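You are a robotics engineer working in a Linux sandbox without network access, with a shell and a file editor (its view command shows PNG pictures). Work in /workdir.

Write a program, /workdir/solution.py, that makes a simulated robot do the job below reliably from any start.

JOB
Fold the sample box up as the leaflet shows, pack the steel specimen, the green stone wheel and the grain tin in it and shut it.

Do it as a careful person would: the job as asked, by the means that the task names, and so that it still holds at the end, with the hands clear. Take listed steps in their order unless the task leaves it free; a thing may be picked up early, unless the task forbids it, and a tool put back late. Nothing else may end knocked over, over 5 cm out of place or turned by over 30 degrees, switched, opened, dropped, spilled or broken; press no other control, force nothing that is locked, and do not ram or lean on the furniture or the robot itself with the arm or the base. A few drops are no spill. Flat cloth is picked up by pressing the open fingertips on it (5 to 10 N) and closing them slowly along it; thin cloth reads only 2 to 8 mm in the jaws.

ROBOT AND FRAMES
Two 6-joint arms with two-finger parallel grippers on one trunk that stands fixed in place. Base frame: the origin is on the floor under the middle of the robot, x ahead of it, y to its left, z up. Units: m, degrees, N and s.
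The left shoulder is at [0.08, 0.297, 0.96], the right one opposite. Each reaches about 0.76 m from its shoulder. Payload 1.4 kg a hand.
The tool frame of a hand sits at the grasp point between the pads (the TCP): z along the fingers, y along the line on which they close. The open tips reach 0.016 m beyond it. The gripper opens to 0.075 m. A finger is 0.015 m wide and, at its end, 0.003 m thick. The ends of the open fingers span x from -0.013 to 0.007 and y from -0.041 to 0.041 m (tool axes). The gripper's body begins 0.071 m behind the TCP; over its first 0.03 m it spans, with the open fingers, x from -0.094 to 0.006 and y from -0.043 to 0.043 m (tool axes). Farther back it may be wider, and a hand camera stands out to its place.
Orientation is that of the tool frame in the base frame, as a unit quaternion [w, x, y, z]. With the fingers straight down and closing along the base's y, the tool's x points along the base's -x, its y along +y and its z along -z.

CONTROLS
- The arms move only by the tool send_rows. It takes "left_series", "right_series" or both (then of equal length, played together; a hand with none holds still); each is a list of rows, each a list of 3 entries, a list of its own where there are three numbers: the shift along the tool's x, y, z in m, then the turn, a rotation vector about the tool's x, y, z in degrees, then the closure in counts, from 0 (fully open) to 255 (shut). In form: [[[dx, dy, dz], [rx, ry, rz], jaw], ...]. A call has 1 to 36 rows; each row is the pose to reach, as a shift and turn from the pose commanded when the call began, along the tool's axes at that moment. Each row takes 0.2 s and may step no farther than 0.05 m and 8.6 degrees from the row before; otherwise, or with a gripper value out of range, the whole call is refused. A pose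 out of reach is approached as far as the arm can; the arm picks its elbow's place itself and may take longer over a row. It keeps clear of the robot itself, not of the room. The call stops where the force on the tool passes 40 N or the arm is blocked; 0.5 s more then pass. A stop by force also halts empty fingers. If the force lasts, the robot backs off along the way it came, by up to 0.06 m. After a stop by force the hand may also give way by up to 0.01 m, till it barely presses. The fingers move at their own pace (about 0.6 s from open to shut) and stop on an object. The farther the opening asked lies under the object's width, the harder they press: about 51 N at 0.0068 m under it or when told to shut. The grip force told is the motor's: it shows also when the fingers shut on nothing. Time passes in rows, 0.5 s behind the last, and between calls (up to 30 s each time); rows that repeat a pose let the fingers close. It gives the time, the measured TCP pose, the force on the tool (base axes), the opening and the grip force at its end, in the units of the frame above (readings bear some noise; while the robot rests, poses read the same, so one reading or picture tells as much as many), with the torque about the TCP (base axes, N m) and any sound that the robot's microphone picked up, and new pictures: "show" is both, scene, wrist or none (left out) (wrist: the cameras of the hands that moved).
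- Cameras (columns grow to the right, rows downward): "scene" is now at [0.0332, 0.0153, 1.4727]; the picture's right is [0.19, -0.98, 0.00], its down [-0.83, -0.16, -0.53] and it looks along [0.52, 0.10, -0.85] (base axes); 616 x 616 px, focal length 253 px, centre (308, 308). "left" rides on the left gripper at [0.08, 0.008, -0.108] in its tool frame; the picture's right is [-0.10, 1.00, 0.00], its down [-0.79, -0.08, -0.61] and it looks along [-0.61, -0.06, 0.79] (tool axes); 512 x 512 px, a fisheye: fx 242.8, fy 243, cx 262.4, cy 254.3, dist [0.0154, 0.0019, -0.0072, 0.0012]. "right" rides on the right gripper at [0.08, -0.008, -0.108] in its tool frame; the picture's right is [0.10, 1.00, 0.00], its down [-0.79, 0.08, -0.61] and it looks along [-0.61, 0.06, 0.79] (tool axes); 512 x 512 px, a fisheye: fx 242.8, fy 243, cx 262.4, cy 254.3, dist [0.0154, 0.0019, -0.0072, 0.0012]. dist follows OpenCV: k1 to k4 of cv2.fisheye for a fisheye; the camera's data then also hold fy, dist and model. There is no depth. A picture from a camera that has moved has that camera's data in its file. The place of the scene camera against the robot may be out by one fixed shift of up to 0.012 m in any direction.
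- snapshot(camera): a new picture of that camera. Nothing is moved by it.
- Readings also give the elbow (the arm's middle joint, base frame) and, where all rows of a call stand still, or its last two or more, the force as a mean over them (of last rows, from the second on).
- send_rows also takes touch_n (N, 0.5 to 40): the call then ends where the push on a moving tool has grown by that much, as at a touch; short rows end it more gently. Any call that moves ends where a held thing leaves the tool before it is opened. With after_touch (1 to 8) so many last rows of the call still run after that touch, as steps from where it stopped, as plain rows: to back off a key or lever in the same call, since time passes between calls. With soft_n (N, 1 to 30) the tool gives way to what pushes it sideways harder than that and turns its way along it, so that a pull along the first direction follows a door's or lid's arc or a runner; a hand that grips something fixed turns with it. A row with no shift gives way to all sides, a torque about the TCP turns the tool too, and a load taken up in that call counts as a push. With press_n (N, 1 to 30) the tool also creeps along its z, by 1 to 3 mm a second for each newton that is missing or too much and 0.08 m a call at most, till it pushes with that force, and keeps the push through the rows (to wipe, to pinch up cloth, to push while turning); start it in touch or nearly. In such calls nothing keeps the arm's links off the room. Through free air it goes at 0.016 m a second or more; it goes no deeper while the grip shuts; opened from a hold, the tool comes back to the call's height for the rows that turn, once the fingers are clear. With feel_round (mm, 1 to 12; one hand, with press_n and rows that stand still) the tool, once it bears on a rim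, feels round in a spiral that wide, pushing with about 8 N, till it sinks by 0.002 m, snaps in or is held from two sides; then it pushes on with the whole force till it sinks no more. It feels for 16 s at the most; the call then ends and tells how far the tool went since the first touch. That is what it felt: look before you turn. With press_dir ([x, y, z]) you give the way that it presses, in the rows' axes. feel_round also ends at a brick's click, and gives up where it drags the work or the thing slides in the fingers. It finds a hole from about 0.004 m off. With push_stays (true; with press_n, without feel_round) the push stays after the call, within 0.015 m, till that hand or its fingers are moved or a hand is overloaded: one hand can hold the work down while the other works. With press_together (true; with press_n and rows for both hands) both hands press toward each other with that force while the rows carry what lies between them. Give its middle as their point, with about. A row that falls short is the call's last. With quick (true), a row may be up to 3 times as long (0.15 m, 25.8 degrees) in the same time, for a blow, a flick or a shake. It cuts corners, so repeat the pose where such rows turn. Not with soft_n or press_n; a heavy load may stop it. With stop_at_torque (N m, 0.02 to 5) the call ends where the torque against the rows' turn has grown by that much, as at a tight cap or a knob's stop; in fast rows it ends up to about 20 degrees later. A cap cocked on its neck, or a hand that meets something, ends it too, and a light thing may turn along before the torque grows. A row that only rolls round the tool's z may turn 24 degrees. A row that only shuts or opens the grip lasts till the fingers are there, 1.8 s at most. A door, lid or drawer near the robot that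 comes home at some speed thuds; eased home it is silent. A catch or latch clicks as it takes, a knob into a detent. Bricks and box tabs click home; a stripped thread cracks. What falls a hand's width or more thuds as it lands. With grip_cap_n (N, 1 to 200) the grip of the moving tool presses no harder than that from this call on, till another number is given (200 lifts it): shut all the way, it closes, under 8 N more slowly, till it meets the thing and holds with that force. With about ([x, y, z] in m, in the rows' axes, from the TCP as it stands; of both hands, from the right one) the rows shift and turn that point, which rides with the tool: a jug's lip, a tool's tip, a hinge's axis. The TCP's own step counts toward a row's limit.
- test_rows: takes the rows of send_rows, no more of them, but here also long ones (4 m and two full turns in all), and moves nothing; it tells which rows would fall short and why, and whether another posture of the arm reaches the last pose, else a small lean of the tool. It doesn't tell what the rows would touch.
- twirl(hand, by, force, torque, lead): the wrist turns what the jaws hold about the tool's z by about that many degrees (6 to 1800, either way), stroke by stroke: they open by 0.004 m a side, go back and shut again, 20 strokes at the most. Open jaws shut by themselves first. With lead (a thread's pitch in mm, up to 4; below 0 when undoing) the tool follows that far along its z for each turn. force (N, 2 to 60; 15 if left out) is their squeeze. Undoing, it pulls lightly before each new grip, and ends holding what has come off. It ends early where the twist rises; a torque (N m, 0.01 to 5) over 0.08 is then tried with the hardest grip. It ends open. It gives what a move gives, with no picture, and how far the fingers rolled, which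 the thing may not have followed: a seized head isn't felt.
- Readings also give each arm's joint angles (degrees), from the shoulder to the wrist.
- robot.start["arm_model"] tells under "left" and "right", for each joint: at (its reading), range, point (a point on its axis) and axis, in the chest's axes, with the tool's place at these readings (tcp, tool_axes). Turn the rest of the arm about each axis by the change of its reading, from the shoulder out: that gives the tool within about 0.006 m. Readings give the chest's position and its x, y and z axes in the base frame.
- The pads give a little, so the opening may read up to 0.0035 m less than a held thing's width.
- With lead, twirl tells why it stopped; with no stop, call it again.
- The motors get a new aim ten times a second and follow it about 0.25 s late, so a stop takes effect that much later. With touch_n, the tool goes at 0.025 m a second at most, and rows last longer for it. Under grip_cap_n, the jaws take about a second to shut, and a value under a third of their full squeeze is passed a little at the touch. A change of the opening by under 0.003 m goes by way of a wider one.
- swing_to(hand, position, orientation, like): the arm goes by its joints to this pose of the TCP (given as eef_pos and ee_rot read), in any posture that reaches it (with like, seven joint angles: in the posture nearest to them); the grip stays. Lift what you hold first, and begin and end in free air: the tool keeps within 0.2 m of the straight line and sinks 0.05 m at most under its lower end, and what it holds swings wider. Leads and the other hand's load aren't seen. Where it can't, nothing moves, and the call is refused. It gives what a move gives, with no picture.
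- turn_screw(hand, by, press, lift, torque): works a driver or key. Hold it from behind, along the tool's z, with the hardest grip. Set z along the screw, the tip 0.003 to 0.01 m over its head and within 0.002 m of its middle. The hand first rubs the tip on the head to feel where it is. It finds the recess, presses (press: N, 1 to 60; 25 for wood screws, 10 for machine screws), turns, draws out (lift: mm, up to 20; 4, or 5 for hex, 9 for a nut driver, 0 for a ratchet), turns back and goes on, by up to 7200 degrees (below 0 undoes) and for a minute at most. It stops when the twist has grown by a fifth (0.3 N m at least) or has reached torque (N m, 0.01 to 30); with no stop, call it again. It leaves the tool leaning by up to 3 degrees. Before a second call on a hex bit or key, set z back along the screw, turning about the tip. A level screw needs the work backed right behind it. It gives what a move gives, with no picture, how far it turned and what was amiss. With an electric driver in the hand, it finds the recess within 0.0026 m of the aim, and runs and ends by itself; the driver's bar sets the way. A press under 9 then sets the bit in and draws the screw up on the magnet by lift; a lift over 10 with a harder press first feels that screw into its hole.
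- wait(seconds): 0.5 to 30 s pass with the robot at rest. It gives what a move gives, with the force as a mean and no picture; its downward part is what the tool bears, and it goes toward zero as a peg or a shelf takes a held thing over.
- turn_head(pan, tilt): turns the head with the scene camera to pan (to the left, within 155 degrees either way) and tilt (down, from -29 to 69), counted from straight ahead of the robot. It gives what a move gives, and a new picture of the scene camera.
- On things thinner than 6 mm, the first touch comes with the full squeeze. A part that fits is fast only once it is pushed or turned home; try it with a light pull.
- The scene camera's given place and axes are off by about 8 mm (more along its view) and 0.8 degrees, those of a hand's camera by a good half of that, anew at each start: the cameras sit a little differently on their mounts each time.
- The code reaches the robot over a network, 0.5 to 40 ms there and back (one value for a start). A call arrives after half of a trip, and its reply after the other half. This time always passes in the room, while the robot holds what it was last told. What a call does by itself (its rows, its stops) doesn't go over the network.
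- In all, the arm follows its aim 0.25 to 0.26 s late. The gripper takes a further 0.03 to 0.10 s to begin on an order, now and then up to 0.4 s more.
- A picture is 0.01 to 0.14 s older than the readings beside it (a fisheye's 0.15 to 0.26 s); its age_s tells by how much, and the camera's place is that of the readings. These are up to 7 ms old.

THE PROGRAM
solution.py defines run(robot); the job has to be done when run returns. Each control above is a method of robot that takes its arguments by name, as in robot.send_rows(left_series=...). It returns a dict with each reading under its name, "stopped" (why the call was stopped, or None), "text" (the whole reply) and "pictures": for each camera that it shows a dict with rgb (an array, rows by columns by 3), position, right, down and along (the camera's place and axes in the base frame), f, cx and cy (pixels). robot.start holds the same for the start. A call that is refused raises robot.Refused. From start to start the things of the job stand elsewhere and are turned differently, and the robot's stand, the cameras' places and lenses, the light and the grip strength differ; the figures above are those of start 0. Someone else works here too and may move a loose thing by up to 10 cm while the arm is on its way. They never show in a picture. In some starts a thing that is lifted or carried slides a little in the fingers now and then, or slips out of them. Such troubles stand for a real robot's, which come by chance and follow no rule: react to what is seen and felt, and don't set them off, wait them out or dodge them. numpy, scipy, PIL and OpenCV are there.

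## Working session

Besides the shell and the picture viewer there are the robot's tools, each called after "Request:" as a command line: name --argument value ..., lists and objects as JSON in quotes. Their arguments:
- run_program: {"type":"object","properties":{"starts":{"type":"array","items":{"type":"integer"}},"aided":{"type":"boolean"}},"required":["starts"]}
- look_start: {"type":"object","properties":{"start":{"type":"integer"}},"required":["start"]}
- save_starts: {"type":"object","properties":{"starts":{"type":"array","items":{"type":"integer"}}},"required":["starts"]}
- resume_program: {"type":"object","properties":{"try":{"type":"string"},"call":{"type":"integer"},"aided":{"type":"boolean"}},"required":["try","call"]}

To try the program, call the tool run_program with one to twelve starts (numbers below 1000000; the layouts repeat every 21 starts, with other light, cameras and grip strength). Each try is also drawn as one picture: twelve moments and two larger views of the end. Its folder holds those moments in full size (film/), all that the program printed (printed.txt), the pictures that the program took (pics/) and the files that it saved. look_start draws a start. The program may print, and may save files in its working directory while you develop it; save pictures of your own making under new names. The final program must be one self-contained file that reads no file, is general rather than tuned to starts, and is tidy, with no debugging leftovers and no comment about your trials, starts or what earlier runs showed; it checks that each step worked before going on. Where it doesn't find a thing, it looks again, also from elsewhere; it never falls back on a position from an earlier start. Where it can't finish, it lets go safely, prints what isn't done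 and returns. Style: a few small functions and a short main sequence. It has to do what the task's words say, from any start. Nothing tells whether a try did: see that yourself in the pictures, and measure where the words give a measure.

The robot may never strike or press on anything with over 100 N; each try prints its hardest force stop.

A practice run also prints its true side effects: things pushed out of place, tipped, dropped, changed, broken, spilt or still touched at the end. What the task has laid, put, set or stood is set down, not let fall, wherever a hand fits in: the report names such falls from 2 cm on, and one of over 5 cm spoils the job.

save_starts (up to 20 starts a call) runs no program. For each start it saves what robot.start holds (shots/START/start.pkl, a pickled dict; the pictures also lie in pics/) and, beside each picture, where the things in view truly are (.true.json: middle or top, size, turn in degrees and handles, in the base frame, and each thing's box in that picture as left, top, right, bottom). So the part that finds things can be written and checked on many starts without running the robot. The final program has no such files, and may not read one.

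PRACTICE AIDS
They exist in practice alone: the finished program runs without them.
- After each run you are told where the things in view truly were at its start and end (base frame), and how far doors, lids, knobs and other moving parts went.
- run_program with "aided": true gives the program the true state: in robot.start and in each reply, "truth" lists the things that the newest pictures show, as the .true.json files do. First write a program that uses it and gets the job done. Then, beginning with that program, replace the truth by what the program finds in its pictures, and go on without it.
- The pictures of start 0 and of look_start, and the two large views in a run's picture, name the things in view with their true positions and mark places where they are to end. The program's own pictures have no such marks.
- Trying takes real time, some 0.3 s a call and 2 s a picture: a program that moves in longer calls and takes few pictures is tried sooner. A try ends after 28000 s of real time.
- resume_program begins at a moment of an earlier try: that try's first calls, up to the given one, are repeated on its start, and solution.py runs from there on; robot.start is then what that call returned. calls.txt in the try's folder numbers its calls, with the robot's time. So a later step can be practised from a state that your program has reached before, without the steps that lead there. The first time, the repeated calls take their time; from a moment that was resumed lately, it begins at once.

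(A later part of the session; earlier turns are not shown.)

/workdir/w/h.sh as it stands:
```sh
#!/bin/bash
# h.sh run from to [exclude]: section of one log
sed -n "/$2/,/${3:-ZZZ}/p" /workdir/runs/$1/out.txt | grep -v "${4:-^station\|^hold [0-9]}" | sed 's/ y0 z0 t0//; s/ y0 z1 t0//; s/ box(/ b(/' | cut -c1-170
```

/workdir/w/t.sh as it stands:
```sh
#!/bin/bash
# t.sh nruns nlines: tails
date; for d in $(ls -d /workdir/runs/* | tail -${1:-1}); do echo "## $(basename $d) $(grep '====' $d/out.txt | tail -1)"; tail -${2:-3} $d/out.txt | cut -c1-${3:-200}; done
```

Request:
run_program --starts '[0,1,2,3]' --aided true

```text
start 0: the program ran to its end; ended at 331 s after 189 calls; force stops 0; side effects: sample box front is still touched; sample box inner is still touched; picture: runs/068_start0/film.png
truly, at the start (base frame, m): sample box middle [0.495, 0.217, 0.741], turned 147.0 degrees; steel specimen middle [0.62, -0.164, 0.75], turned -50.0 degrees; sample box inside top [0.494, 0.215, 0.743], turned 147.0 degrees; green stone wheel middle [0.452, -0.206, 0.749], turned -73.0 degrees; grain tin middle [0.541, 0.446, 0.749], turned 117.0 degrees; sample box lid flap middle [0.349, -0.013, 0.741], turned to 0.0 degrees (shut 90.0, open 0.0); sample box right back ear middle [0.355, 0.193, 0.741], turned to 0.0 degrees (shut 90.0, open 0.0); sample box right side middle [0.406, 0.274, 0.741], turned to 0.0 degrees (shut 90.0, open 0.0); sample box right lid wing middle [0.313, 0.109, 0.741], turned to 0.0 degrees (shut 90.0, open 0.0); sample box lid middle [0.395, 0.06, 0.741], turned to -0.0 degrees (shut 90.0, open 0.0); sample box left lid wing middle [0.473, 0.006, 0.741], turned to 0.0 degrees (shut 90.0, open 0.0); sample box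 back wall middle [0.443, 0.136, 0.741], turned to -0.0 degrees (shut 90.0, open 0.0); sample box right front ear middle [0.458, 0.356, 0.741], turned to -0.0 degrees (shut 90.0, open 0.0); sample box front wall middle [0.546, 0.298, 0.741], turned to -0.0 degrees (shut 90.0, open 0.0); sample box wall top middle [0.561, 0.321, 0.741], turned to -0.0 degrees (shut 90.0, open 0.0); sample box left back ear middle [0.533, 0.08, 0.741], turned to 0.0 degrees (shut 90.0, open 0.0)
truly, at the end (base frame, m): sample box middle [0.368, -0.077, 0.742], turned -175.0 degrees; steel specimen middle [0.62, -0.164, 0.75], turned -50.0 degrees; sample box inside top [0.369, -0.079, 0.743], turned -175.0 degrees; green stone wheel middle [0.425, -0.478, 0.749], turned -138.0 degrees; grain tin middle [0.541, 0.446, 0.749], turned 117.0 degrees; sample box front wall middle [0.362, -0.006, 0.766], turned to 89.5 degrees (shut 90.0, open 0.0); sample box inner wall middle [0.363, -0.014, 0.768], turned to 104.4 degrees (shut 90.0, open 0.0); sample box wall top middle [0.362, -0.009, 0.791], turned to 70.7 degrees (shut 90.0, open 0.0); sample box right front ear middle [0.31, -0.014, 0.766], turned to 89.6 degrees (shut 90.0, open 0.0); sample box left front ear middle [0.414, -0.004, 0.766], turned to 89.6 degrees (shut 90.0, open 0.0); sample box right back ear middle [0.32, -0.151, 0.766], turned to 87.5 degrees (shut 90.0, open 0.0); sample box back wall middle [0.377, -0.173, 0.742], turned to 0.0 degrees (shut 90.0, open 0.0); sample box right side middle [0.287, -0.084, 0.766], turned to 89.6 degrees (shut 90.0, open 0.0); sample box left back ear middle [0.429, -0.142, 0.765], turned to 85.6 degrees (shut 90.0, open 0.0); sample box left side middle [0.45, -0.07, 0.766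], turned to 90.1 degrees (shut 90.0, open 0.0); sample box lid middle [0.385, -0.263, 0.742], turned to 0.0 degrees (shut 90.0, open 0.0)
truly, parts that move: sample box lid flap turns from 90 (shut) to 0 (open) degrees: 0 at the start, 0 to 0.5 on the way, 0.5 at the end; sample box right back ear turns from 90 (shut) to 0 (open) degrees: 0 at the start, -35.5 to 151.8 on the way, 87.5 at the end; sample box right side turns from 90 (shut) to 0 (open) degrees: 0 at the start, 0 to 150.2 on the way, 89.6 at the end; sample box right lid wing turns from 90 (shut) to 0 (open) degrees: 0 at the start, 0 to 0.4 on the way, 0.3 at the end; sample box lid turns from 90 (shut) to 0 (open) degrees: -0 at the start, -0.2 to 5.6 on the way, 0 at the end; sample box left lid wing turns from 90 (shut) to 0 (open) degrees: 0 at the start, 0 to 0.8 on the way, 0.7 at the end; sample box back wall turns from 90 (shut) to 0 (open) degrees: -0 at the start, -0.8 to 5.9 on the way, 0 at the end; sample box right front ear turns from 90 (shut) to 0 (open) degrees: -0 at the start, -35 to 141.8 on the way, 89.6 at the end

start 1: the program ran to its end; ended at 360 s after 196 calls; force stops 0; side effects: sample box is still touched; sample box inner is still touched; picture: runs/068_start1/film.png
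truly, at the start (base frame, m): sample box middle [0.327, 0.007, 0.741], turned 151.0 degrees; steel specimen middle [0.34, -0.325, 0.75], turned 123.0 degrees; sample box inside top [0.327, 0.005, 0.743], turned 151.0 degrees; green stone wheel middle [0.448, -0.263, 0.749], turned 102.0 degrees; grain tin middle [0.252, 0.206, 0.749], turned -16.0 degrees; sample box right side middle [0.235, 0.057, 0.741], turned to -0.0 degrees (shut 90.0, open 0.0); sample box left lid wing middle [0.321, -0.205, 0.741], turned to 0.0 degrees (shut 90.0, open 0.0); sample box right front ear middle [0.281, 0.143, 0.741], turned to -0.0 degrees (shut 90.0, open 0.0); sample box right back ear middle [0.189, -0.026, 0.741], turned to 0.0 degrees (shut 90.0, open 0.0); sample box lid middle [0.238, -0.157, 0.741], turned to -0.0 degrees (shut 90.0, open 0.0); sample box left back ear middle [0.375, -0.127, 0.741], turned to 0.0 degrees (shut 90.0, open 0.0); sample box front wall middle [0.373, 0.091, 0.741], turned to -0.0 degrees (shut 90.0, open 0.0); sample box back wall middle [0.282, -0.077, 0.741], turned to -0.0 degrees (shut 90.0, open 0.0); sample box lid flap middle [0.197, -0.232, 0.741], turned to 0.0 degrees (shut 90.0, open 0.0); sample box wall top middle [0.386, 0.115, 0.741], turned to -0.0 degrees (shut 90.0, open 0.0); sample box inner wall middle [0.399, 0.139, 0.741], turned to 0.0 degrees (shut 90.0, open 0.0)
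truly, at the end (base frame, m): sample box middle [0.342, -0.043, 0.741], turned -172.0 degrees; steel specimen middle [0.306, -0.471, 0.75], turned 137.0 degrees; sample box inside top [0.342, -0.045, 0.743], turned -172.0 degrees; green stone wheel middle [0.454, -0.466, 0.749], turned 52.0 degrees; grain tin middle [0.26, 0.364, 0.749], turned 46.0 degrees; sample box inner wall middle [0.321, 0.103, 0.752], turned to 23.9 degrees (shut 90.0, open 0.0); sample box wall top middle [0.324, 0.079, 0.741], turned to 1.6 degrees (shut 90.0, open 0.0); sample box right back ear middle [0.296, -0.12, 0.767], turned to 87.5 degrees (shut 90.0, open 0.0); sample box front wall middle [0.328, 0.052, 0.741], turned to -0.1 degrees (shut 90.0, open 0.0); sample box back wall middle [0.356, -0.138, 0.742], turned to 0.1 degrees (shut 90.0, open 0.0); sample box right side middle [0.26, -0.055, 0.766], turned to 86.0 degrees (shut 90.0, open 0.0); sample box left back ear middle [0.406, -0.105, 0.766], turned to 85.7 degrees (shut 90.0, open 0.0); sample box left side middle [0.423, -0.031, 0.766], turned to 89.4 degrees (shut 90.0, open 0.0); sample box left front ear middle [0.384, 0.037, 0.766], turned to 80.9 degrees (shut 90.0, open 0.0); sample box right front ear middle [0.278, 0.021, 0.767], turned to 80.6 degrees (shut 90.0, open 0.0); sample box lid middle [0.369, -0.227, 0.742], turned to -0.1 degrees (shut 90.0, open 0.0)
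truly, parts that move: sample box right side turns from 90 (shut) to 0 (open) degrees: -0 at the start, -0 to 150.8 on the way, 86 at the end; sample box left lid wing turns from 90 (shut) to 0 (open) degrees: 0 at the start, 0 to 0.5 on the way, 0.5 at the end; sample box right front ear turns from 90 (shut) to 0 (open) degrees: -0 at the start, -37.4 to 141.4 on the way, 80.6 at the end; sample box right back ear turns from 90 (shut) to 0 (open) degrees: 0 at the start, -38 to 151.5 on the way, 87.5 at the end; sample box lid turns from 90 (shut) to 0 (open) degrees: -0 at the start, -0.1 to 5.3 on the way, -0.1 at the end; sample box left back ear turns from 90 (shut) to 0 (open) degrees: 0 at the start, -52.6 to 150.9 on the way, 85.7 at the end; sample box front wall turns from 90 (shut) to 0 (open) degrees: -0 at the start, -4.7 to 25.1 on the way, -0.1 at the end; sample box back wall turns from 90 (shut) to 0 (open) degrees: -0 at the start, -0.9 to 5.5 on the way, 0.1 at the end

start 2: the program ran to its end; ended at 381 s after 217 calls; force stops 0; side effects: sample box front is still touched; sample box inner is still touched; sample box flap is still touched; picture: runs/068_start2/film.png
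truly, at the start (base frame, m): sample box middle [0.444, 0.047, 0.741], turned -27.0 degrees; steel specimen middle [0.344, -0.19, 0.75], turned 116.0 degrees; sample box inside top [0.444, 0.049, 0.743], turned -27.0 degrees; green stone wheel middle [0.44, -0.276, 0.749], turned -58.0 degrees; grain tin middle [0.371, 0.327, 0.749], turned -88.0 degrees; sample box left side middle [0.349, 0.094, 0.741], turned to -0.0 degrees (shut 90.0, open 0.0); sample box left back ear middle [0.392, 0.179, 0.741], turned to 0.0 degrees (shut 90.0, open 0.0); sample box left front ear middle [0.306, 0.007, 0.741], turned to -0.0 degrees (shut 90.0, open 0.0); sample box inner wall middle [0.376, -0.087, 0.741], turned to 0.0 degrees (shut 90.0, open 0.0); sample box left lid wing middle [0.443, 0.259, 0.741], turned to 0.0 degrees (shut 90.0, open 0.0); sample box wall top middle [0.388, -0.063, 0.741], turned to -0.0 degrees (shut 90.0, open 0.0); sample box back wall middle [0.486, 0.133, 0.741], turned to -0.0 degrees (shut 90.0, open 0.0); sample box front wall middle [0.401, -0.039, 0.741], turned to -0.0 degrees (shut 90.0, open 0.0); sample box lid middle [0.527, 0.214, 0.741], turned to 0.0 degrees (shut 90.0, open 0.0); sample box right front ear middle [0.494, -0.087, 0.741], turned to -0.0 degrees (shut 90.0, open 0.0); sample box right side middle [0.538, 0.0, 0.741], turned to -0.0 degrees (shut 90.0, open 0.0)
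truly, at the end (base frame, m): sample box middle [0.325, 0.037, 0.757], turned 28.0 degrees; steel specimen middle [0.349, -0.397, 0.75], turned 179.0 degrees; sample box inside top [0.324, 0.038, 0.759], turned 28.0 degrees; green stone wheel middle [0.496, -0.338, 0.749], turned -19.0 degrees; grain tin middle [0.426, 0.47, 0.749], turned -56.0 degrees; sample box inner wall middle [0.357, -0.024, 0.768], turned to 96.6 degrees (shut 90.0, open 0.0); sample box front wall middle [0.36, -0.029, 0.765], turned to 89.5 degrees (shut 90.0, open 0.0); sample box wall top middle [0.361, -0.031, 0.79], turned to 84.0 degrees (shut 90.0, open 0.0); sample box left front ear middle [0.312, -0.051, 0.767], turned to 89.6 degrees (shut 90.0, open 0.0); sample box right lid wing middle [0.322, 0.247, 0.784], turned to 0.4 degrees (shut 90.0, open 0.0); sample box right back ear middle [0.343, 0.121, 0.795], turned to 81.4 degrees (shut 90.0, open 0.0); sample box right side middle [0.399, 0.071, 0.78], turned to 89.4 degrees (shut 90.0, open 0.0); sample box left side middle [0.255, -0.006, 0.781], turned to 89.0 degrees (shut 90.0, open 0.0); sample box lid middle [0.239, 0.2, 0.784], turned to -2.9 degrees (shut 90.0, open 0.0); sample box back wall middle [0.281, 0.12, 0.775], turned to -4.2 degrees (shut 90.0, open 0.0); sample box left back ear middle [0.247, 0.067, 0.796], turned to 86.8 degrees (shut 90.0, open 0.0)
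truly, parts that move: sample box left side turns from 90 (shut) to 0 (open) degrees: -0 at the start, -0 to 151 on the way, 89 at the end; sample box left back ear turns from 90 (shut) to 0 (open) degrees: 0 at the start, -39 to 151.6 on the way, 86.8 at the end; sample box left front ear turns from 90 (shut) to 0 (open) degrees: -0 at the start, -38.4 to 141.4 on the way, 89.6 at the end; sample box inner wall turns from 90 (shut) to 0 (open) degrees: 0 at the start, 0 to 109.8 on the way, 96.6 at the end; sample box left lid wing turns from 90 (shut) to 0 (open) degrees: 0 at the start, 0 to 1.2 on the way, 1 at the end; sample box wall top turns from 90 (shut) to 0 (open) degrees: -0 at the start, -0 to 97.5 on the way, 84 at the end; sample box back wall turns from 90 (shut) to 0 (open) degrees: -0 at the start, -4.2 to 6.1 on the way, -4.2 at the end; sample box front wall turns from 90 (shut) to 0 (open) degrees: -0 at the start, -2 to 91.5 on the way, 89.5 at the end

start 3: the program ran to its end; ended at 401 s after 225 calls; force stops 0; side effects: sample box front is still touched; sample box inner is still touched; sample box flap is still touched; picture: runs/068_start3/film.png
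truly, at the start (base frame, m): sample box middle [0.37, 0.044, 0.741], turned -155.0 degrees; steel specimen middle [0.47, -0.364, 0.75], turned 123.0 degrees; sample box inside top [0.371, 0.042, 0.743], turned -155.0 degrees; green stone wheel middle [0.255, -0.16, 0.749], turned 13.0 degrees; grain tin middle [0.266, 0.233, 0.749], turned -144.0 degrees; sample box right lid wing middle [0.365, -0.168, 0.741], turned to 0.0 degrees (shut 90.0, open 0.0); sample box front wall middle [0.329, 0.131, 0.741], turned to -0.0 degrees (shut 90.0, open 0.0); sample box wall top middle [0.318, 0.155, 0.741], turned to -0.0 degrees (shut 90.0, open 0.0); sample box right front ear middle [0.233, 0.087, 0.741], turned to -0.0 degrees (shut 90.0, open 0.0); sample box inner wall middle [0.306, 0.18, 0.741], turned to 0.0 degrees (shut 90.0, open 0.0); sample box right side middle [0.275, -0.001, 0.741], turned to -0.0 degrees (shut 90.0, open 0.0); sample box right back ear middle [0.315, -0.087, 0.741], turned to 0.0 degrees (shut 90.0, open 0.0); sample box lid middle [0.45, -0.125, 0.741], turned to 0.0 degrees (shut 90.0, open 0.0); sample box left front ear middle [0.424, 0.177, 0.741], turned to -0.0 degrees (shut 90.0, open 0.0); sample box lid flap middle [0.486, -0.202, 0.741], turned to 0.0 degrees (shut 90.0, open 0.0); sample box left side middle [0.466, 0.089, 0.741], turned to -0.0 degrees (shut 90.0, open 0.0)
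truly, at the end (base frame, m): sample box middle [0.355, -0.078, 0.759], turned 145.0 degrees; steel specimen middle [0.444, -0.48, 0.75], turned 135.0 degrees; sample box inside top [0.355, -0.079, 0.761], turned 145.0 degrees; green stone wheel middle [0.266, -0.479, 0.749], turned -79.0 degrees; grain tin middle [0.266, 0.363, 0.749], turned -65.0 degrees; sample box inner wall middle [0.395, -0.021, 0.77], turned to 96.2 degrees (shut 90.0, open 0.0); sample box front wall middle [0.399, -0.016, 0.767], turned to 89.5 degrees (shut 90.0, open 0.0); sample box wall top middle [0.4, -0.015, 0.792], turned to 84.3 degrees (shut 90.0, open 0.0); sample box right front ear middle [0.354, 0.011, 0.769], turned to 89.6 degrees (shut 90.0, open 0.0); sample box left lid wing middle [0.327, -0.286, 0.785], turned to 0.6 degrees (shut 90.0, open 0.0); sample box left back ear middle [0.364, -0.163, 0.797], turned to 81.5 degrees (shut 90.0, open 0.0); sample box right side middle [0.292, -0.027, 0.784], turned to 89.9 degrees (shut 90.0, open 0.0); sample box left side middle [0.426, -0.12, 0.782], turned to 89.9 degrees (shut 90.0, open 0.0); sample box back wall middle [0.302, -0.155, 0.777], turned to -4.6 degrees (shut 90.0, open 0.0); sample box lid middle [0.251, -0.229, 0.785], turned to -3.2 degrees (shut 90.0, open 0.0); sample box right back ear middle [0.275, -0.099, 0.798], turned to 86.7 degrees (shut 90.0, open 0.0)
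truly, parts that move: sample box right lid wing turns from 90 (shut) to 0 (open) degrees: 0 at the start, 0 to 0.8 on the way, 0.8 at the end; sample box front wall turns from 90 (shut) to 0 (open) degrees: -0 at the start, -0.4 to 92.3 on the way, 89.5 at the end; sample box wall top turns from 90 (shut) to 0 (open) degrees: -0 at the start, -0 to 97.7 on the way, 84.3 at the end; sample box right front ear turns from 90 (shut) to 0 (open) degrees: -0 at the start, -39.6 to 141.3 on the way, 89.6 at the end; sample box inner wall turns from 90 (shut) to 0 (open) degrees: 0 at the start, 0 to 111 on the way, 96.2 at the end; sample box right side turns from 90 (shut) to 0 (open) degrees: -0 at the start, -0 to 151.3 on the way, 89.9 at the end; sample box right back ear turns from 90 (shut) to 0 (open) degrees: 0 at the start, -40.1 to 151.5 on the way, 86.7 at the end; sample box lid turns from 90 (shut) to 0 (open) degrees: 0 at the start, -3.2 to 5 on the way, -3.2 at the end
```

```bash
cd /workdir/w; ./t.sh 4 16
```

```text
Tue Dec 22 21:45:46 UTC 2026
## 068_start0 ==== seat (call 182)
roll   t=313 r (0 -59 66.6) F(-0.2 -3.6 5.6) w=46.4 g=2 box(3 1) y-1 z0 t0 Ef=102 ef=100 T=13 I=24 
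roll   t=315 r (0 -54 59.3) F(0.4 -1.1 9.0) w=44.3 g=4 box(3 1) y-1 z0 t0 Ef=106 ef=104 T=36 I=27 
roll   t=316 r (0 -57 43.0) F(0.1 2.2 7.6) w=42.3 g=4 box(3 1) y-1 z0 t0 S=89 s=89 Ef=90 ef=90 F=87 T=94 
roll   t=317 r (-1 -56 41.2) F(0.0 0.1 10.0) w=42.7 g=3 box(3 1) y-1 z0 t0 T=98 I=29 
wait   t=319 r (-1 -56 41.2) F(1.0 0.9 11.0) w=42.7 g=3 box(3 1) y-1 z0 t0 
roll   t=320 r (0 -46 28.8) F(-0.9 0.7 6.4) w=35.9 g=2 box(3 1) y-1 z0 t0 I=43 
roll   t=322 r (0 -46 6.5) F(0.3 1.2 2.1) w=31.1 g=1 box(3 1) y-1 z0 t0 I=62 
roll   t=323 r (0 -45 3.9) F(-1.0 -0.2 5.9) w=30.9 g=0 box(3 1) y-1 z0 t0 
==== seat (call 182)
deep   t=326 r (0 -56 5.8) F(-0.1 0.7 0.7) w=29.4 g=1 box(3 1) y-1 z0 t0 T=96 I=59 
shut   t=327 r (0 -59 6.0) F(1.0 0.3 -0.8) w=21.5 g=11 box(3 1) y-1 z0 t0 T=84 I=81 
    stopped in row 3 (left hand): the held thing left the tool; the commanded pose is now the  []
shut   t=328 r (0 -63 5.8) F(1.4 0.5 -0.8) w=15.2 g=0 box(3 1) y-1 z0 t0 T=70 I=105 
    stopped in row 3 (left hand): the held thing left the tool; the commanded pose is now the  []
shut   t=331 r (0 -65 6.5) F(2.7 1.3 0.2) w=13.2 g=2 box(2 -1) y0 z1 t0 
TROUBLE the inner wall does not go home ['line 1335, in seat']
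## 068_start1 ==== end (call 190)
==== far front ear (call 177)
station [0.335 0.08 ] -7.0 slack 21.0
look181 l 255/7 d(4 -5 -1|-0 0 1) S:91/89 Ef:-22/-23 box(0 7) y-1 z1 t0 
gape   t=335 l (95 -96 32.3) F(0.8 -2.0 0.2) w=44.8 g=0 box(0 7) y-1 z1 t0 
pinch  t=337 l (66 -93 34.3) F(0.6 -0.8 3.4) w=1.9 g=58 box(3 8) y-1 z0 t0 Ef=30 
over   t=338 l (61 -90 34.8) F(-1.2 0.0 -0.3) w=1.9 g=58 box(3 8) y-1 z1 t0 Ef=39 
stop   t=342 l (62 -40 34.5) F(-2.9 1.2 3.6) w=2.0 g=58 box(3 8) y-1 z2 t2 Ef=142 F=2 
held   t=348 l (62 -40 34.7) F(-0.4 0.7 3.1) w=2.0 g=58 box(3 8) y-1 z2 t2 
free   t=352 l (48 -70 73.4) F(-1.1 -0.0 -0.4) w=24.9 g=0 box(3 8) y-1 z1 t0 Ef=81 F=0 
look189 l 232/12 d(-3 0 0|-0 -0 -1) Ef:85/81 box(3 8) y0 z1 t0 
==== end (call 190)
station [0.35 0.05] -7.0 slack 23.0
hold 30 330 210 slack 16.0
look193 l 313/14 d(-2 4 0|-0 -0 2)  box(1 5) y-1 z1 t0 
    row 8 (row 8: the arm would meet the robot's body; short by 0.009 m and 2.0 degrees) ["right hand out of reach, approached as far as the arm can: row 8 (row 8: the arm would meet the robot's body;
TROUBLE row 8 (row 8: the arm would meet the robot's body; short by 0.009 m and 2.0 degrees) ['line 1271, in raise_front', 'line 338, in go', 'line 303, in move', 'line 334, in send']
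## 068_start2 ==== far wing (call 211)
    stopped in row 3 (right hand): the held thing left the tool; the commanded pose is now the []
shut   t=340 r (0 -64 5.2) F(-0.4 -0.7 0.8) w=13.4 g=5 box(-2 0) y1 z0 t0 T=71 I=104 
    stopped in row 3 (right hand): the held thing left the tool; the commanded pose is now the []
shut   t=342 r (-1 -65 5.4) F(1.5 1.5 -1.2) w=8.8 g=12 box(-2 0) y1 z1 t0 I=110 
slide  t=352 r (-1 -73 5.9) F(0.7 -0.8 9.1) w=15.3 g=7 box(-2 -9) y1 z0 t0 I=101 
slide  t=358 r (0 -69 27.1) F(0.3 -0.3 24.2) w=8.6 g=31 box(-3 -3) y1 z1 t0 I=109 
   SOUND heard: click, click ['heard']
slide  t=365 r (1 -71 1.8) F(-1.3 0.9 16.7) w=9.5 g=11 box(-4 -4) y1 z0 t0 T=86 I=95 
wall   t=369 r (0 -68 19.0) F(0.5 -0.2 0.7) w=8.9 g=52 box(-8 -2) y1 z1 t0 T=84 I=96 
==== far wing (call 211)
station [0.335 0.05 ] 28.0 slack 22.0
station [ 0.455 -0.1  ] 28.0 slack 22.0
look214 l 227/0 d(-8 1 -7|-2 1 -0) B:-4/0 lid:-3/-3 box(0 -6) y2 z16 t12 lid=-3 
gape   t=380 l (101 131 18.9) F(0.5 0.4 0.0) w=70.4 g=0 box(0 -6) y2 z16 t12 B=-4 
pinch  t=382 l (100 134 29.5) F(-0.2 -0.2 -0.5) w=0.0 g=39 box(0 -6) y2 z16 t12 
TROUBLE the far wing is not in the fingers ['line 1354, in fold_lid_part', 'line 1201, in raise_panel', 'line 1161, in check_pinch']
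## 068_start3 ==== far wing (call 219)
==== seat (call 205)
deep   t=375 r (0 -57 5.5) F(-0.0 -0.8 1.7) w=30.1 g=2 box(-2 -1) y1 z0 t0 T=96 I=57 
shut   t=376 r (0 -61 5.9) F(0.1 -0.8 0.1) w=21.3 g=12 box(-2 -1) y1 z0 t0 T=84 I=81 
    stopped in row 3 (left hand): the held thing left the tool; the commanded pose is now the  []
shut   t=378 r (0 -65 5.8) F(1.4 2.0 0.7) w=14.7 g=0 box(-2 -1) y1 z0 t0 T=70 I=105 
shut   t=379 r (0 -66 5.6) F(0.5 0.8 -0.3) w=10.6 g=7 box(-2 -1) y1 z0 t0 F=90 I=109 
   SOUND heard: click, click ['heard']
slide  t=384 r (0 -69 9.8) F(-0.3 -0.2 7.9) w=9.2 g=6 box(-1 -1) y0 z0 t0 T=85 I=96 
wall   t=389 r (0 -68 20.5) F(-0.5 -1.2 0.1) w=8.5 g=59 box(-1 -1) y0 z1 t0 
==== far wing (call 219)
station [0.365 0.08 ] 35.0 slack 22.0
station [ 0.455 -0.1  ] 28.0 slack 22.0
look222 l 267/11 d(-3 1 -9|-2 1 -1) B:-4/0 lid:-3/-3 box(2 -6) y1 z18 t12 lid=-3 
gape   t=400 l (105 131 28.7) F(0.4 0.5 0.0) w=69.6 g=0 box(2 -6) y1 z18 t12 B=-5 
pinch  t=401 l (104 135 39.6) F(0.8 0.2 0.4) w=0.0 g=46 box(2 -6) y1 z18 t12 
TROUBLE the far wing is not in the fingers ['line 1354, in fold_lid_part', 'line 1201, in raise_panel', 'line 1161, in check_pinch']
```

```bash
cd /workdir/w; ./h.sh 065_start4 '==== far wing' '==== near wing' xxx; ./h.sh 068_start2 '==== seat' '==== far wing' xxx; diff <(cd /tmp/src_67; cat a_geo.py b_rig.py) <(cd src; cat a_geo.py b_rig.py)
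```

```text
==== far wing (call 220)
station [0.395 0.02 ] 35.0 slack 23.0
station [ 0.455 -0.1  ] 28.0 slack 22.0
look223 l 256/5 d(-5 1 -3|-2 1 -1) T:86/82 I:94/99 B:-3/-0 lid:-2/-2 b(2 -7) y1 z17 t12 lid=-2 
gape   t=398 l (81 163 -6.5) F(0.8 -0.3 -0.2) w=69.8 g=0 b(2 -7) y1 z17 t12 B=-4 
pinch  t=400 l (81 167 3.4) F(-0.4 0.7 -0.6) w=2.2 g=57 b(3 -10) y3 z15 t12 I=99 B=-5 lid=-4 W=54 
down   t=402 l (76 181 20.4) F(0.6 2.5 6.1) w=2.2 g=57 b(4 12) y4 z2 t1 B=-2 lid=-2 W=73 
stop   t=404 l (61 168 6.5) F(-0.6 -0.1 -0.1) w=2.3 g=57 b(8 6) y1 z1 t0 lid=0 flap=1 W=156 
held   t=410 l (61 167 6.4) F(0.0 0.7 1.5) w=2.3 g=58 b(8 6) y1 z1 t0 B=-1 
free   t=415 l (79 189 57.7) F(1.2 -1.3 -0.8) w=24.9 g=0 b(8 3) y1 z1 t0 W=90 
look231 l 206/19 d(-1 5 0|0 0 -1) T:86/81 I:93/99 W:90/90 b(2 -2) y1 z1 t0 
==== near wing (call 232)
==== seat (call 187)
deep   t=336 r (0 -56 3.3) F(-0.2 -0.1 0.2) w=30.1 g=2 b(-2 0) T=96 I=57 
    stopped in row 3 (right hand): the held thing left the tool; the commanded pose is now the []
shut   t=338 r (0 -61 4.6) F(2.2 1.2 -1.9) w=18.7 g=9 b(-2 0) T=78 I=90 
    stopped in row 3 (right hand): the held thing left the tool; the commanded pose is now the []
shut   t=340 r (0 -64 5.2) F(-0.4 -0.7 0.8) w=13.4 g=5 b(-2 0) y1 z0 t0 T=71 I=104 
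    stopped in row 3 (right hand): the held thing left the tool; the commanded pose is now the []
shut   t=342 r (-1 -65 5.4) F(1.5 1.5 -1.2) w=8.8 g=12 b(-2 0) y1 z1 t0 I=110 
slide  t=352 r (-1 -73 5.9) F(0.7 -0.8 9.1) w=15.3 g=7 b(-2 -9) y1 z0 t0 I=101 
slide  t=358 r (0 -69 27.1) F(0.3 -0.3 24.2) w=8.6 g=31 b(-3 -3) y1 z1 t0 I=109 
   SOUND heard: click, click ['heard']
slide  t=365 r (1 -71 1.8) F(-1.3 0.9 16.7) w=9.5 g=11 b(-4 -4) y1 z0 t0 T=86 I=95 
wall   t=369 r (0 -68 19.0) F(0.5 -0.2 0.7) w=8.9 g=52 b(-8 -2) y1 z1 t0 T=84 I=96 
==== far wing (call 211)
16c16
< from scipy.spatial import ConvexHull
---
> from scipy.spatial import ConvexHull, cKDTree
232a233,236
> def to_body(points):
>     return np.hypot(np.maximum(points[..., 0] - 0.155, 0), np.maximum(points[..., 2] - 0.895, 0))
> 
> 
238,239c242
<     ahead, height = centres[..., 0], centres[..., 2]
<     gaps = [np.hypot(np.maximum(ahead - 0.155, 0), np.maximum(height - 0.895, 0)) - radii]
---
>     gaps = [to_body(centres) - radii]
241c244
<         gaps += [height - radii - TABLE + 0.015, room.to_things(centres) - radii + 0.01]
---
>         gaps += [centres[..., 2] - radii - TABLE + 0.015, room.to_things(centres) - radii + 0.01]
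261a265
>         self.clicks = 0
320a325
>         self.clicks += str(self.reply.get("heard")).count("click")
```

View /workdir/runs/068_start3/film.png

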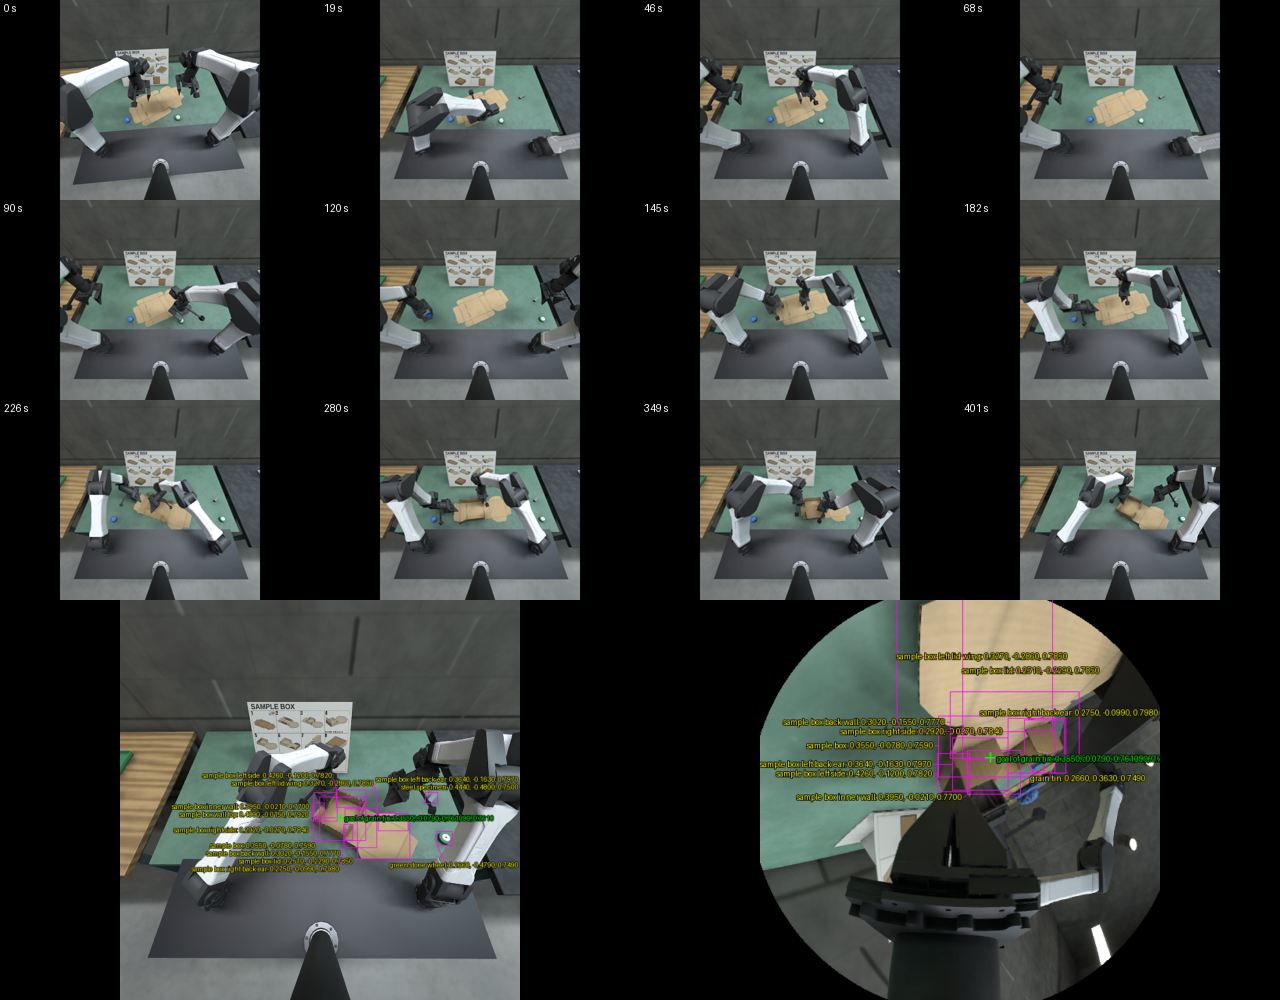

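```bash
cd /workdir/runs; head -30 068_start3/stop.txt | cut -c1-400; grep -i "row 8" 068_start1/stop.txt | cut -c1-600; cd ../w; ./h.sh 068_start3 '==== roll' '==== seat'; ./h.sh 068_start2 '==== roll' '==== seat'
```

```text
t: 377.0
left_eef_pos: [0.3455, -0.036, 0.762]
left_ee_rot: [-0.01, -0.037, 0.999, 0.029]
left_ft_force: [-1.7, 2.3, -0.7]
left_mean force: [0.83, 0.47, 1.31]
left_ft_torque: [-0.04, 0.0, -0.02]
left_width: 0.0179
left_grip_force: 0.0
left_joint angles: [45.8, 59.5, 0.0, 65.9, 57.9, 91.4, 50.1]
left_elbow: [0.2345, 0.1204, 1.0961]
right_eef_pos: [0.3436, -0.1385, 0.7551]
right_ee_rot: [0.165, 0.248, 0.94, 0.165]
right_ft_force: [-0.4, -0.1, 0.3]
right_mean force: [0.14, -0.9, 14.25]
right_ft_torque: [0.05, -0.02, 0.04]
right_width: 0.0004
right_grip_force: 45.4
right_joint angles: [21.5, 23.0, 0.0, 143.1, -12.9, 86.0, 52.0]
right_elbow: [0.1737, -0.2541, 1.2038]
left joints allow a turn about the tool's z of: [50.0, -60.0]
chest position: [0.0001, 0.0001, 0.9599]
chest axes: [[1.0, 0.0, 0.0], [0.0, 1.0, 0.0], [0.0, 0.0, 1.0]]
head pan, tilt: [0.1, 59.9]
stopped in row 3 (left hand): the held thing left the tool; the commanded pose is now the measured one
right hand out of reach, approached as far as the arm can: row 8 (row 8: the arm would meet the robot's body; short by 0.009 m and 2.0 degrees)
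==== roll (call 189)
look191 r 181/2 d(1 0 0|0 -0 0) F:30/33 T:1/0 I:14/11 b(-2 0) y1 z0 t0 
roll   t=358 r (-1 -128 37.2) F(-0.3 -0.8 0.0) w=20.2 g=0 b(-2 0) y1 z0 t0 
roll   t=359 r (0 -106 55.2) F(0.5 -1.3 -0.6) w=30.2 g=0 b(-2 0) y1 z0 t0 F=55 T=1 I=12 
roll   t=360 r (0 -87 67.0) F(-0.0 -2.5 -0.1) w=40.1 g=1 b(-2 0) y1 z0 t0 s=82 F=72 T=4 I=15 
roll   t=361 r (0 -64 70.0) F(-0.8 -2.7 1.8) w=46.6 g=1 b(-2 0) y1 z0 t0 Ef=90 ef=90 F=91 
roll   t=363 r (0 -57 65.6) F(-0.8 -4.1 7.4) w=46.7 g=3 b(-2 0) y1 z0 t0 Ef=106 ef=105 T=13 I=24 
roll   t=364 r (0 -53 59.3) F(0.5 -1.1 8.6) w=44.1 g=3 b(-2 0) y1 z0 t0 T=33 I=26 
roll   t=365 r (0 -56 41.3) F(0.4 2.6 7.3) w=42.7 g=4 b(-2 0) y1 z0 t0 S=89 s=89 Ef=89 ef=89 F=87 T=93 I=28 
roll   t=366 r (0 -56 38.7) F(0.0 1.7 10.9) w=42.5 g=4 b(-2 0) y1 z0 t0 T=98 I=31 
wait   t=369 r (0 -56 38.6) F(-0.5 0.1 10.6) w=42.5 g=3 b(-2 0) y1 z0 t0 
roll   t=370 r (0 -47 22.8) F(-0.1 0.9 4.2) w=35.4 g=2 b(-2 0) y1 z0 t0 I=48 
roll   t=371 r (0 -48 6.0) F(0.3 1.1 4.5) w=30.8 g=1 b(-2 -1) y1 z0 t0 I=61 
roll   t=372 r (0 -46 4.1) F(-0.4 -0.7 7.5) w=30.6 g=0 b(-2 -1) y1 z0 t0 
==== seat (call 205)
==== roll (call 171)
look173 r 202/12 d(1 -1 0|0 0 0) F:29/30 T:1/1 I:13/12 b(-2 0) 
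roll   t=320 r (0 -130 36.1) F(-0.5 0.2 0.5) w=20.0 g=0 b(-2 0) F=32 
roll   t=321 r (0 -110 53.7) F(0.2 -0.7 -1.3) w=30.1 g=0 b(-2 0) F=53 T=2 
roll   t=322 r (0 -89 66.2) F(1.0 -1.5 0.6) w=40.2 g=0 b(-2 0) F=70 T=4 I=16 
roll   t=323 r (0 -66 70.7) F(0.5 -1.4 1.1) w=46.0 g=0 b(-2 0) Ef=89 ef=89 F=88 
roll   t=325 r (0 -60 65.1) F(-0.4 -2.5 6.5) w=46.1 g=1 b(-2 0) Ef=93 ef=92 F=91 T=11 I=23 
roll   t=326 r (0 -55 59.8) F(-0.3 -2.0 10.0) w=44.3 g=4 b(-2 0) Ef=102 ef=100 T=26 I=28 
roll   t=327 r (0 -55 45.3) F(-0.1 2.2 8.4) w=42.6 g=4 b(-2 0) s=87 Ef=89 ef=89 F=84 T=78 I=29 
roll   t=328 r (0 -55 39.7) F(0.8 2.0 8.9) w=42.6 g=4 b(-2 0) S=90 T=91 I=32 
wait   t=330 r (0 -54 39.5) F(0.6 2.6 8.1) w=42.6 g=4 b(-2 0) 
roll   t=332 r (0 -46 28.8) F(0.2 0.4 5.6) w=34.8 g=2 b(-2 0) s=90 F=88 T=98 I=39 
roll   t=333 r (0 -47 7.8) F(-0.5 1.0 2.8) w=30.9 g=1 b(-2 0) I=61 
roll   t=334 r (0 -45 1.4) F(-1.4 -1.3 6.9) w=29.8 g=0 b(-2 0) 
==== seat (call 187)
```

```bash
cd /workdir/w; for i in 0 1 2 3; do echo "#### $i"; ./h.sh 068_start$i '==== set out' '==== handle' '^hold \|^clear\|^fly\|^look' | cut -c1-130; done
```

```text
#### 0
==== set out (call 31)
station [ 0.425 -0.16 ] -7.0 slack 23.0
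transfer green stone wheel left lean 0 0 slack 22.0 20.0 to [0.42 0.48 0.74]
good green 0.72 at (0.445 0.205) off (-7 0)
grip   t=72 l (193 378 4.7) F(-0.0 0.0 2.2) w=48.5 g=51 b(0 0) 
lift   t=73 l (189 380 67.7) F(-0.2 0.1 -1.6) w=48.5 g=51 b(0 0) 
set    t=78 l (320 622 5.7) F(-1.2 1.8 1.6) w=48.5 g=51 b(0 0) 
station [ 0.425 -0.16 ] -7.0 slack 23.0
drag   t=92 r (-86 8 3.3) F(-0.4 -0.3 6.0) w=0.0 g=40 b(-19 72) y-29 z0 t0 
drag   t=92 l (49 181 0.7) F(-0.5 1.6 7.2) w=0.0 g=40 b(-19 72) y-29 z0 t0 
station [ 0.425 -0.16 ] -7.0 slack 23.0
drag   t=102 r (-31 -87 2.0) F(-0.4 -0.7 5.7) w=0.0 g=39 b(-6 13) y-10 z0 t0 
drag   t=102 l (11 133 -0.9) F(0.9 0.0 5.3) w=0.0 g=40 b(-6 13) y-10 z0 t0 
station [ 0.427 -0.16 ] -5.0 slack 19.0
==== handle (call 54)
#### 1
==== set out (call 32)
station [0.335 0.02 ] 21.0 slack 23.0
transfer steel specimen left lean 0 0 slack 21.0 22.0 to [0.3  0.48 0.74]
good steel 1.00 at (0.337 0.333) off (-2 8) y2
grip   t=80 l (166 284 3.5) F(0.1 -0.4 -1.0) w=19.6 g=58 b(0 0) 
lift   t=82 l (163 285 69.7) F(-0.4 -0.3 -1.9) w=19.6 g=58 b(0 0) 
set    t=87 l (206 430 4.1) F(-0.5 -0.5 2.5) w=19.6 g=58 b(0 0) 
transfer green stone wheel left lean 0 0 slack 22.0 20.0 to [0.45 0.48 0.74]
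good green 1.00 at (0.448 0.276) off (0 12)
grip   t=96 l (234 178 3.4) F(0.4 0.1 1.4) w=48.5 g=58 b(0 0) 
lift   t=97 l (232 179 68.6) F(-0.7 0.3 -1.5) w=48.5 g=58 b(0 0) 
set    t=103 l (336 355 4.2) F(0.4 0.0 2.7) w=48.5 g=57 b(0 0) 
transfer grain tin right lean 0 0 slack 22.0 22.0 to [ 0.27 -0.36  0.74]
good grain 1.00 at (0.262 -0.200) off (9 5)
grip   t=115 r (-160 -143 4.0) F(1.6 0.4 0.3) w=0.0 g=42 b(0 0) 
lift   t=116 r (-166 -144 71.4) F(-0.7 -0.2 -1.4) w=0.0 g=42 b(0 0) 
transfer grain tin right lean 0 0 slack 22.0 22.0 to [ 0.27 -0.36  0.74]
good grain 1.00 at (0.281 -0.224) off (10 7)
transfer grain tin right lean 0 0 slack 22.0 22.0 to [ 0.27 -0.36  0.74]
good grain 1.00 at (0.281 -0.227) off (10 4)
grip   t=126 r (-161 -175 2.0) F(-1.0 0.0 0.5) w=46.7 g=58 b(0 0) 
lift   t=128 r (-163 -175 70.9) F(0.2 0.5 -1.8) w=46.7 g=58 b(0 0) 
set    t=133 r (-237 -285 3.1) F(-0.0 0.1 -0.7) w=46.7 g=58 b(0 0) 
station [0.335 0.02 ] 21.0 slack 23.0
drag   t=143 r (-6 -79 -0.7) F(-0.1 1.3 5.4) w=0.0 g=45 b(6 17) y-6 z0 t0 
drag   t=143 l (35 137 0.2) F(1.1 0.2 3.8) w=0.1 g=41 b(6 17) y-6 z0 t0 
station [0.335 0.02 ] 21.0 slack 23.0
drag   t=152 r (3 -96 0.1) F(0.8 0.3 2.8) w=0.0 g=44 b(12 4) y-3 z1 t0 
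drag   t=152 l (23 122 -0.7) F(-0.2 -0.4 4.6) w=0.1 g=41 b(12 4) y-3 z1 t0 
station [0.335 0.02 ] 22.0 slack 19.0
==== handle (call 81)
#### 2
==== set out (call 29)
station [0.447 0.057] -25.0 slack 25.0
transfer steel specimen right lean 0 0 slack 20.0 22.0 to [ 0.36 -0.39  0.74]
good steel 1.00 at (0.353 -0.179) off (8 10) y1
grip   t=68 r (16 -251 3.9) F(-0.3 0.5 2.7) w=19.6 g=52 b(0 0) 
lift   t=69 r (10 -255 70.6) F(-0.4 -1.5 -2.5) w=19.6 g=52 b(0 0) 
set    t=75 r (111 -442 5.1) F(0.0 0.4 3.3) w=19.6 g=52 b(0 0) 
transfer green stone wheel right lean 0 0 slack 22.0 21.0 to [ 0.51 -0.33  0.74]
good green 1.00 at (0.449 -0.266) off (9 10)
grip   t=84 r (139 -290 4.6) F(-0.1 -0.3 -0.4) w=48.6 g=52 b(0 0) 
lift   t=85 r (137 -291 67.6) F(-1.3 -1.2 -1.6) w=48.6 g=52 b(0 0) 
set    t=91 r (219 -322 4.7) F(-0.6 0.1 2.5) w=48.6 g=52 b(0 0) 
transfer grain tin left lean 0 0 slack 22.0 22.0 to [0.42 0.48 0.74]
good grain 1.00 at (0.366 0.333) off (-4 6)
grip   t=102 l (-189 217 4.0) F(0.3 -0.3 1.8) w=46.2 g=52 b(0 0) 
lift   t=104 l (-191 215 68.7) F(0.2 0.4 -1.1) w=46.2 g=52 b(0 0) 
set    t=110 l (-203 371 4.5) F(0.1 -0.6 1.7) w=46.2 g=52 b(0 0) 
station [0.447 0.057] -25.0 slack 25.0
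==== handle (call 59)
#### 3
==== set out (call 31)
station [ 0.38 -0.04] -14.0 slack 24.0
transfer steel specimen left lean 0 0 slack 21.0 21.0 to [0.45 0.48 0.74]
good steel 1.00 at (0.475 0.362) off (4 -2) y0
grip   t=76 l (-86 409 5.6) F(0.3 1.8 1.6) w=19.5 g=59 b(0 0) 
lift   t=77 l (-88 406 68.8) F(0.1 -0.4 -2.0) w=19.5 g=59 b(0 0) 
set    t=83 l (-160 505 5.8) F(-1.0 -0.7 1.7) w=19.5 g=59 b(0 0) 
transfer green stone wheel left lean 0 0 slack 22.0 22.0 to [0.27 0.48 0.74]
good green 1.00 at (0.260 0.159) off (5 0)
grip   t=94 l (-194 133 2.9) F(0.7 -1.0 0.7) w=48.7 g=59 b(0 0) 
lift   t=95 l (-198 134 70.5) F(0.5 -0.2 -1.1) w=48.7 g=59 b(0 0) 
set    t=102 l (-322 430 4.1) F(-0.6 0.2 -1.2) w=48.7 g=59 b(0 0) 
transfer grain tin right lean 0 0 slack 22.0 22.0 to [ 0.27 -0.36  0.74]
good grain 1.00 at (0.272 -0.233) off (5 0)
grip   t=114 r (-17 -215 2.9) F(1.0 0.2 1.3) w=46.8 g=58 b(0 0) 
lift   t=115 r (-18 -217 69.5) F(0.6 0.2 -2.3) w=46.8 g=59 b(0 0) 
set    t=122 r (34 -332 2.5) F(-0.9 -0.2 2.0) w=46.8 g=59 b(0 0) 
station [ 0.38 -0.04] -14.0 slack 24.0
drag   t=132 r (22 -88 1.8) F(0.0 0.2 4.4) w=0.3 g=46 b(0 7) y8 z1 t0 
drag   t=132 l (-32 124 0.1) F(-2.1 0.8 5.0) w=0.0 g=45 b(0 7) y8 z1 t0 
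station [ 0.38  -0.038] -17.0 slack 25.0
==== handle (call 67)
```

```bash
cd /workdir/runs; tail -24 068_start1/stop.txt | cut -c1-400; tail -4 068_start1/calls.txt | cut -c1-700; sed -n 1269,1272p ../solution.py; grep -h "would meet\|out of reach" */stop.txt | cut -c1-200 | sort | uniq -c | sort -rn | head -20
```

```text
t: 360.1
left_eef_pos: [0.328, 0.1144, 0.7479]
left_ee_rot: [0.094, -0.101, 0.85, -0.508]
left_ft_force: [-0.6, 2.1, 11.9]
left_ft_torque: [-0.39, -0.14, -0.11]
left_width: 0.0021
left_grip_force: 58.2
left_joint angles: [7.1, 47.5, 0.0, 144.3, -49.9, 36.2, 40.4]
left_elbow: [0.2746, 0.2742, 1.1367]
right_eef_pos: [0.3322, -0.0749, 0.7577]
right_ee_rot: [0.159, 0.245, 0.939, 0.184]
right_ft_force: [-1.0, 0.3, 12.9]
right_ft_torque: [0.04, -0.01, 0.01]
right_width: 0.0
right_grip_force: 44.1
right_joint angles: [32.9, 25.2, 0.0, 139.2, -12.6, 89.3, 62.4]
right_elbow: [0.1693, -0.2289, 1.2005]
right hand out of reach, approached as far as the arm can: row 8 (row 8: the arm would meet the robot's body; short by 0.009 m and 2.0 degrees)
right joints allow a turn about the tool's z of: [50.0, 0.0]
chest position: [-0.0002, 0.0001, 0.9601]
chest axes: [[1.0, 0.0, 0.0003], [0.0, 1.0, 0.0], [-0.0003, 0.0, 1.0]]
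head pan, tilt: [-0.1, 60.1]
193 356.5 s snapshot
194 357.9 s send_rows
195 360.1 s send_rows
196 360.1 s snapshot
        hold = self.box @ inv(goal) @ hold
        rig.go(BACK, shift(z=0.06) @ hold, jaw=0)
        rig.go(BACK, hold, pushing(BACK, hold, -14 * Z), step=0.02)
        self.hold = hold
      1 right hand out of reach, approached as far as the arm can: row 8 (row 8: the arm would meet the robot's body; short by 0.009 m and 2.0 degrees)
      1 right hand out of reach, approached as far as the arm can: row 8 (row 8: joint 4, 6 at its end (1 is at the shoulder); short by 0.004 m and 4.0 degrees)
      1 right hand out of reach, approached as far as the arm can: row 5 (row 5: joint 4 at its end (1 is at the shoulder); short by 0.029 m and 1.0 degrees)
      1 right hand out of reach, approached as far as the arm can: row 10 (row 10: the arm would meet the robot's body; short by 0.023 m and 0.0 degrees)
      1 right hand out of reach, approached as far as the arm can: row 1 (row 1: the arm would meet the other arm; short by 0.014 m and 3.0 degrees)
      1 left hand out of reach, approached as far as the arm can: row 2 (row 2: the arm would meet the other arm; short by 0.005 m and 1.0 degrees)
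      1 left hand out of reach, approached as far as the arm can: row 11 (row 11: joint 4 at its end (1 is at the shoulder); short by 0.004 m and 3.0 degrees)
```

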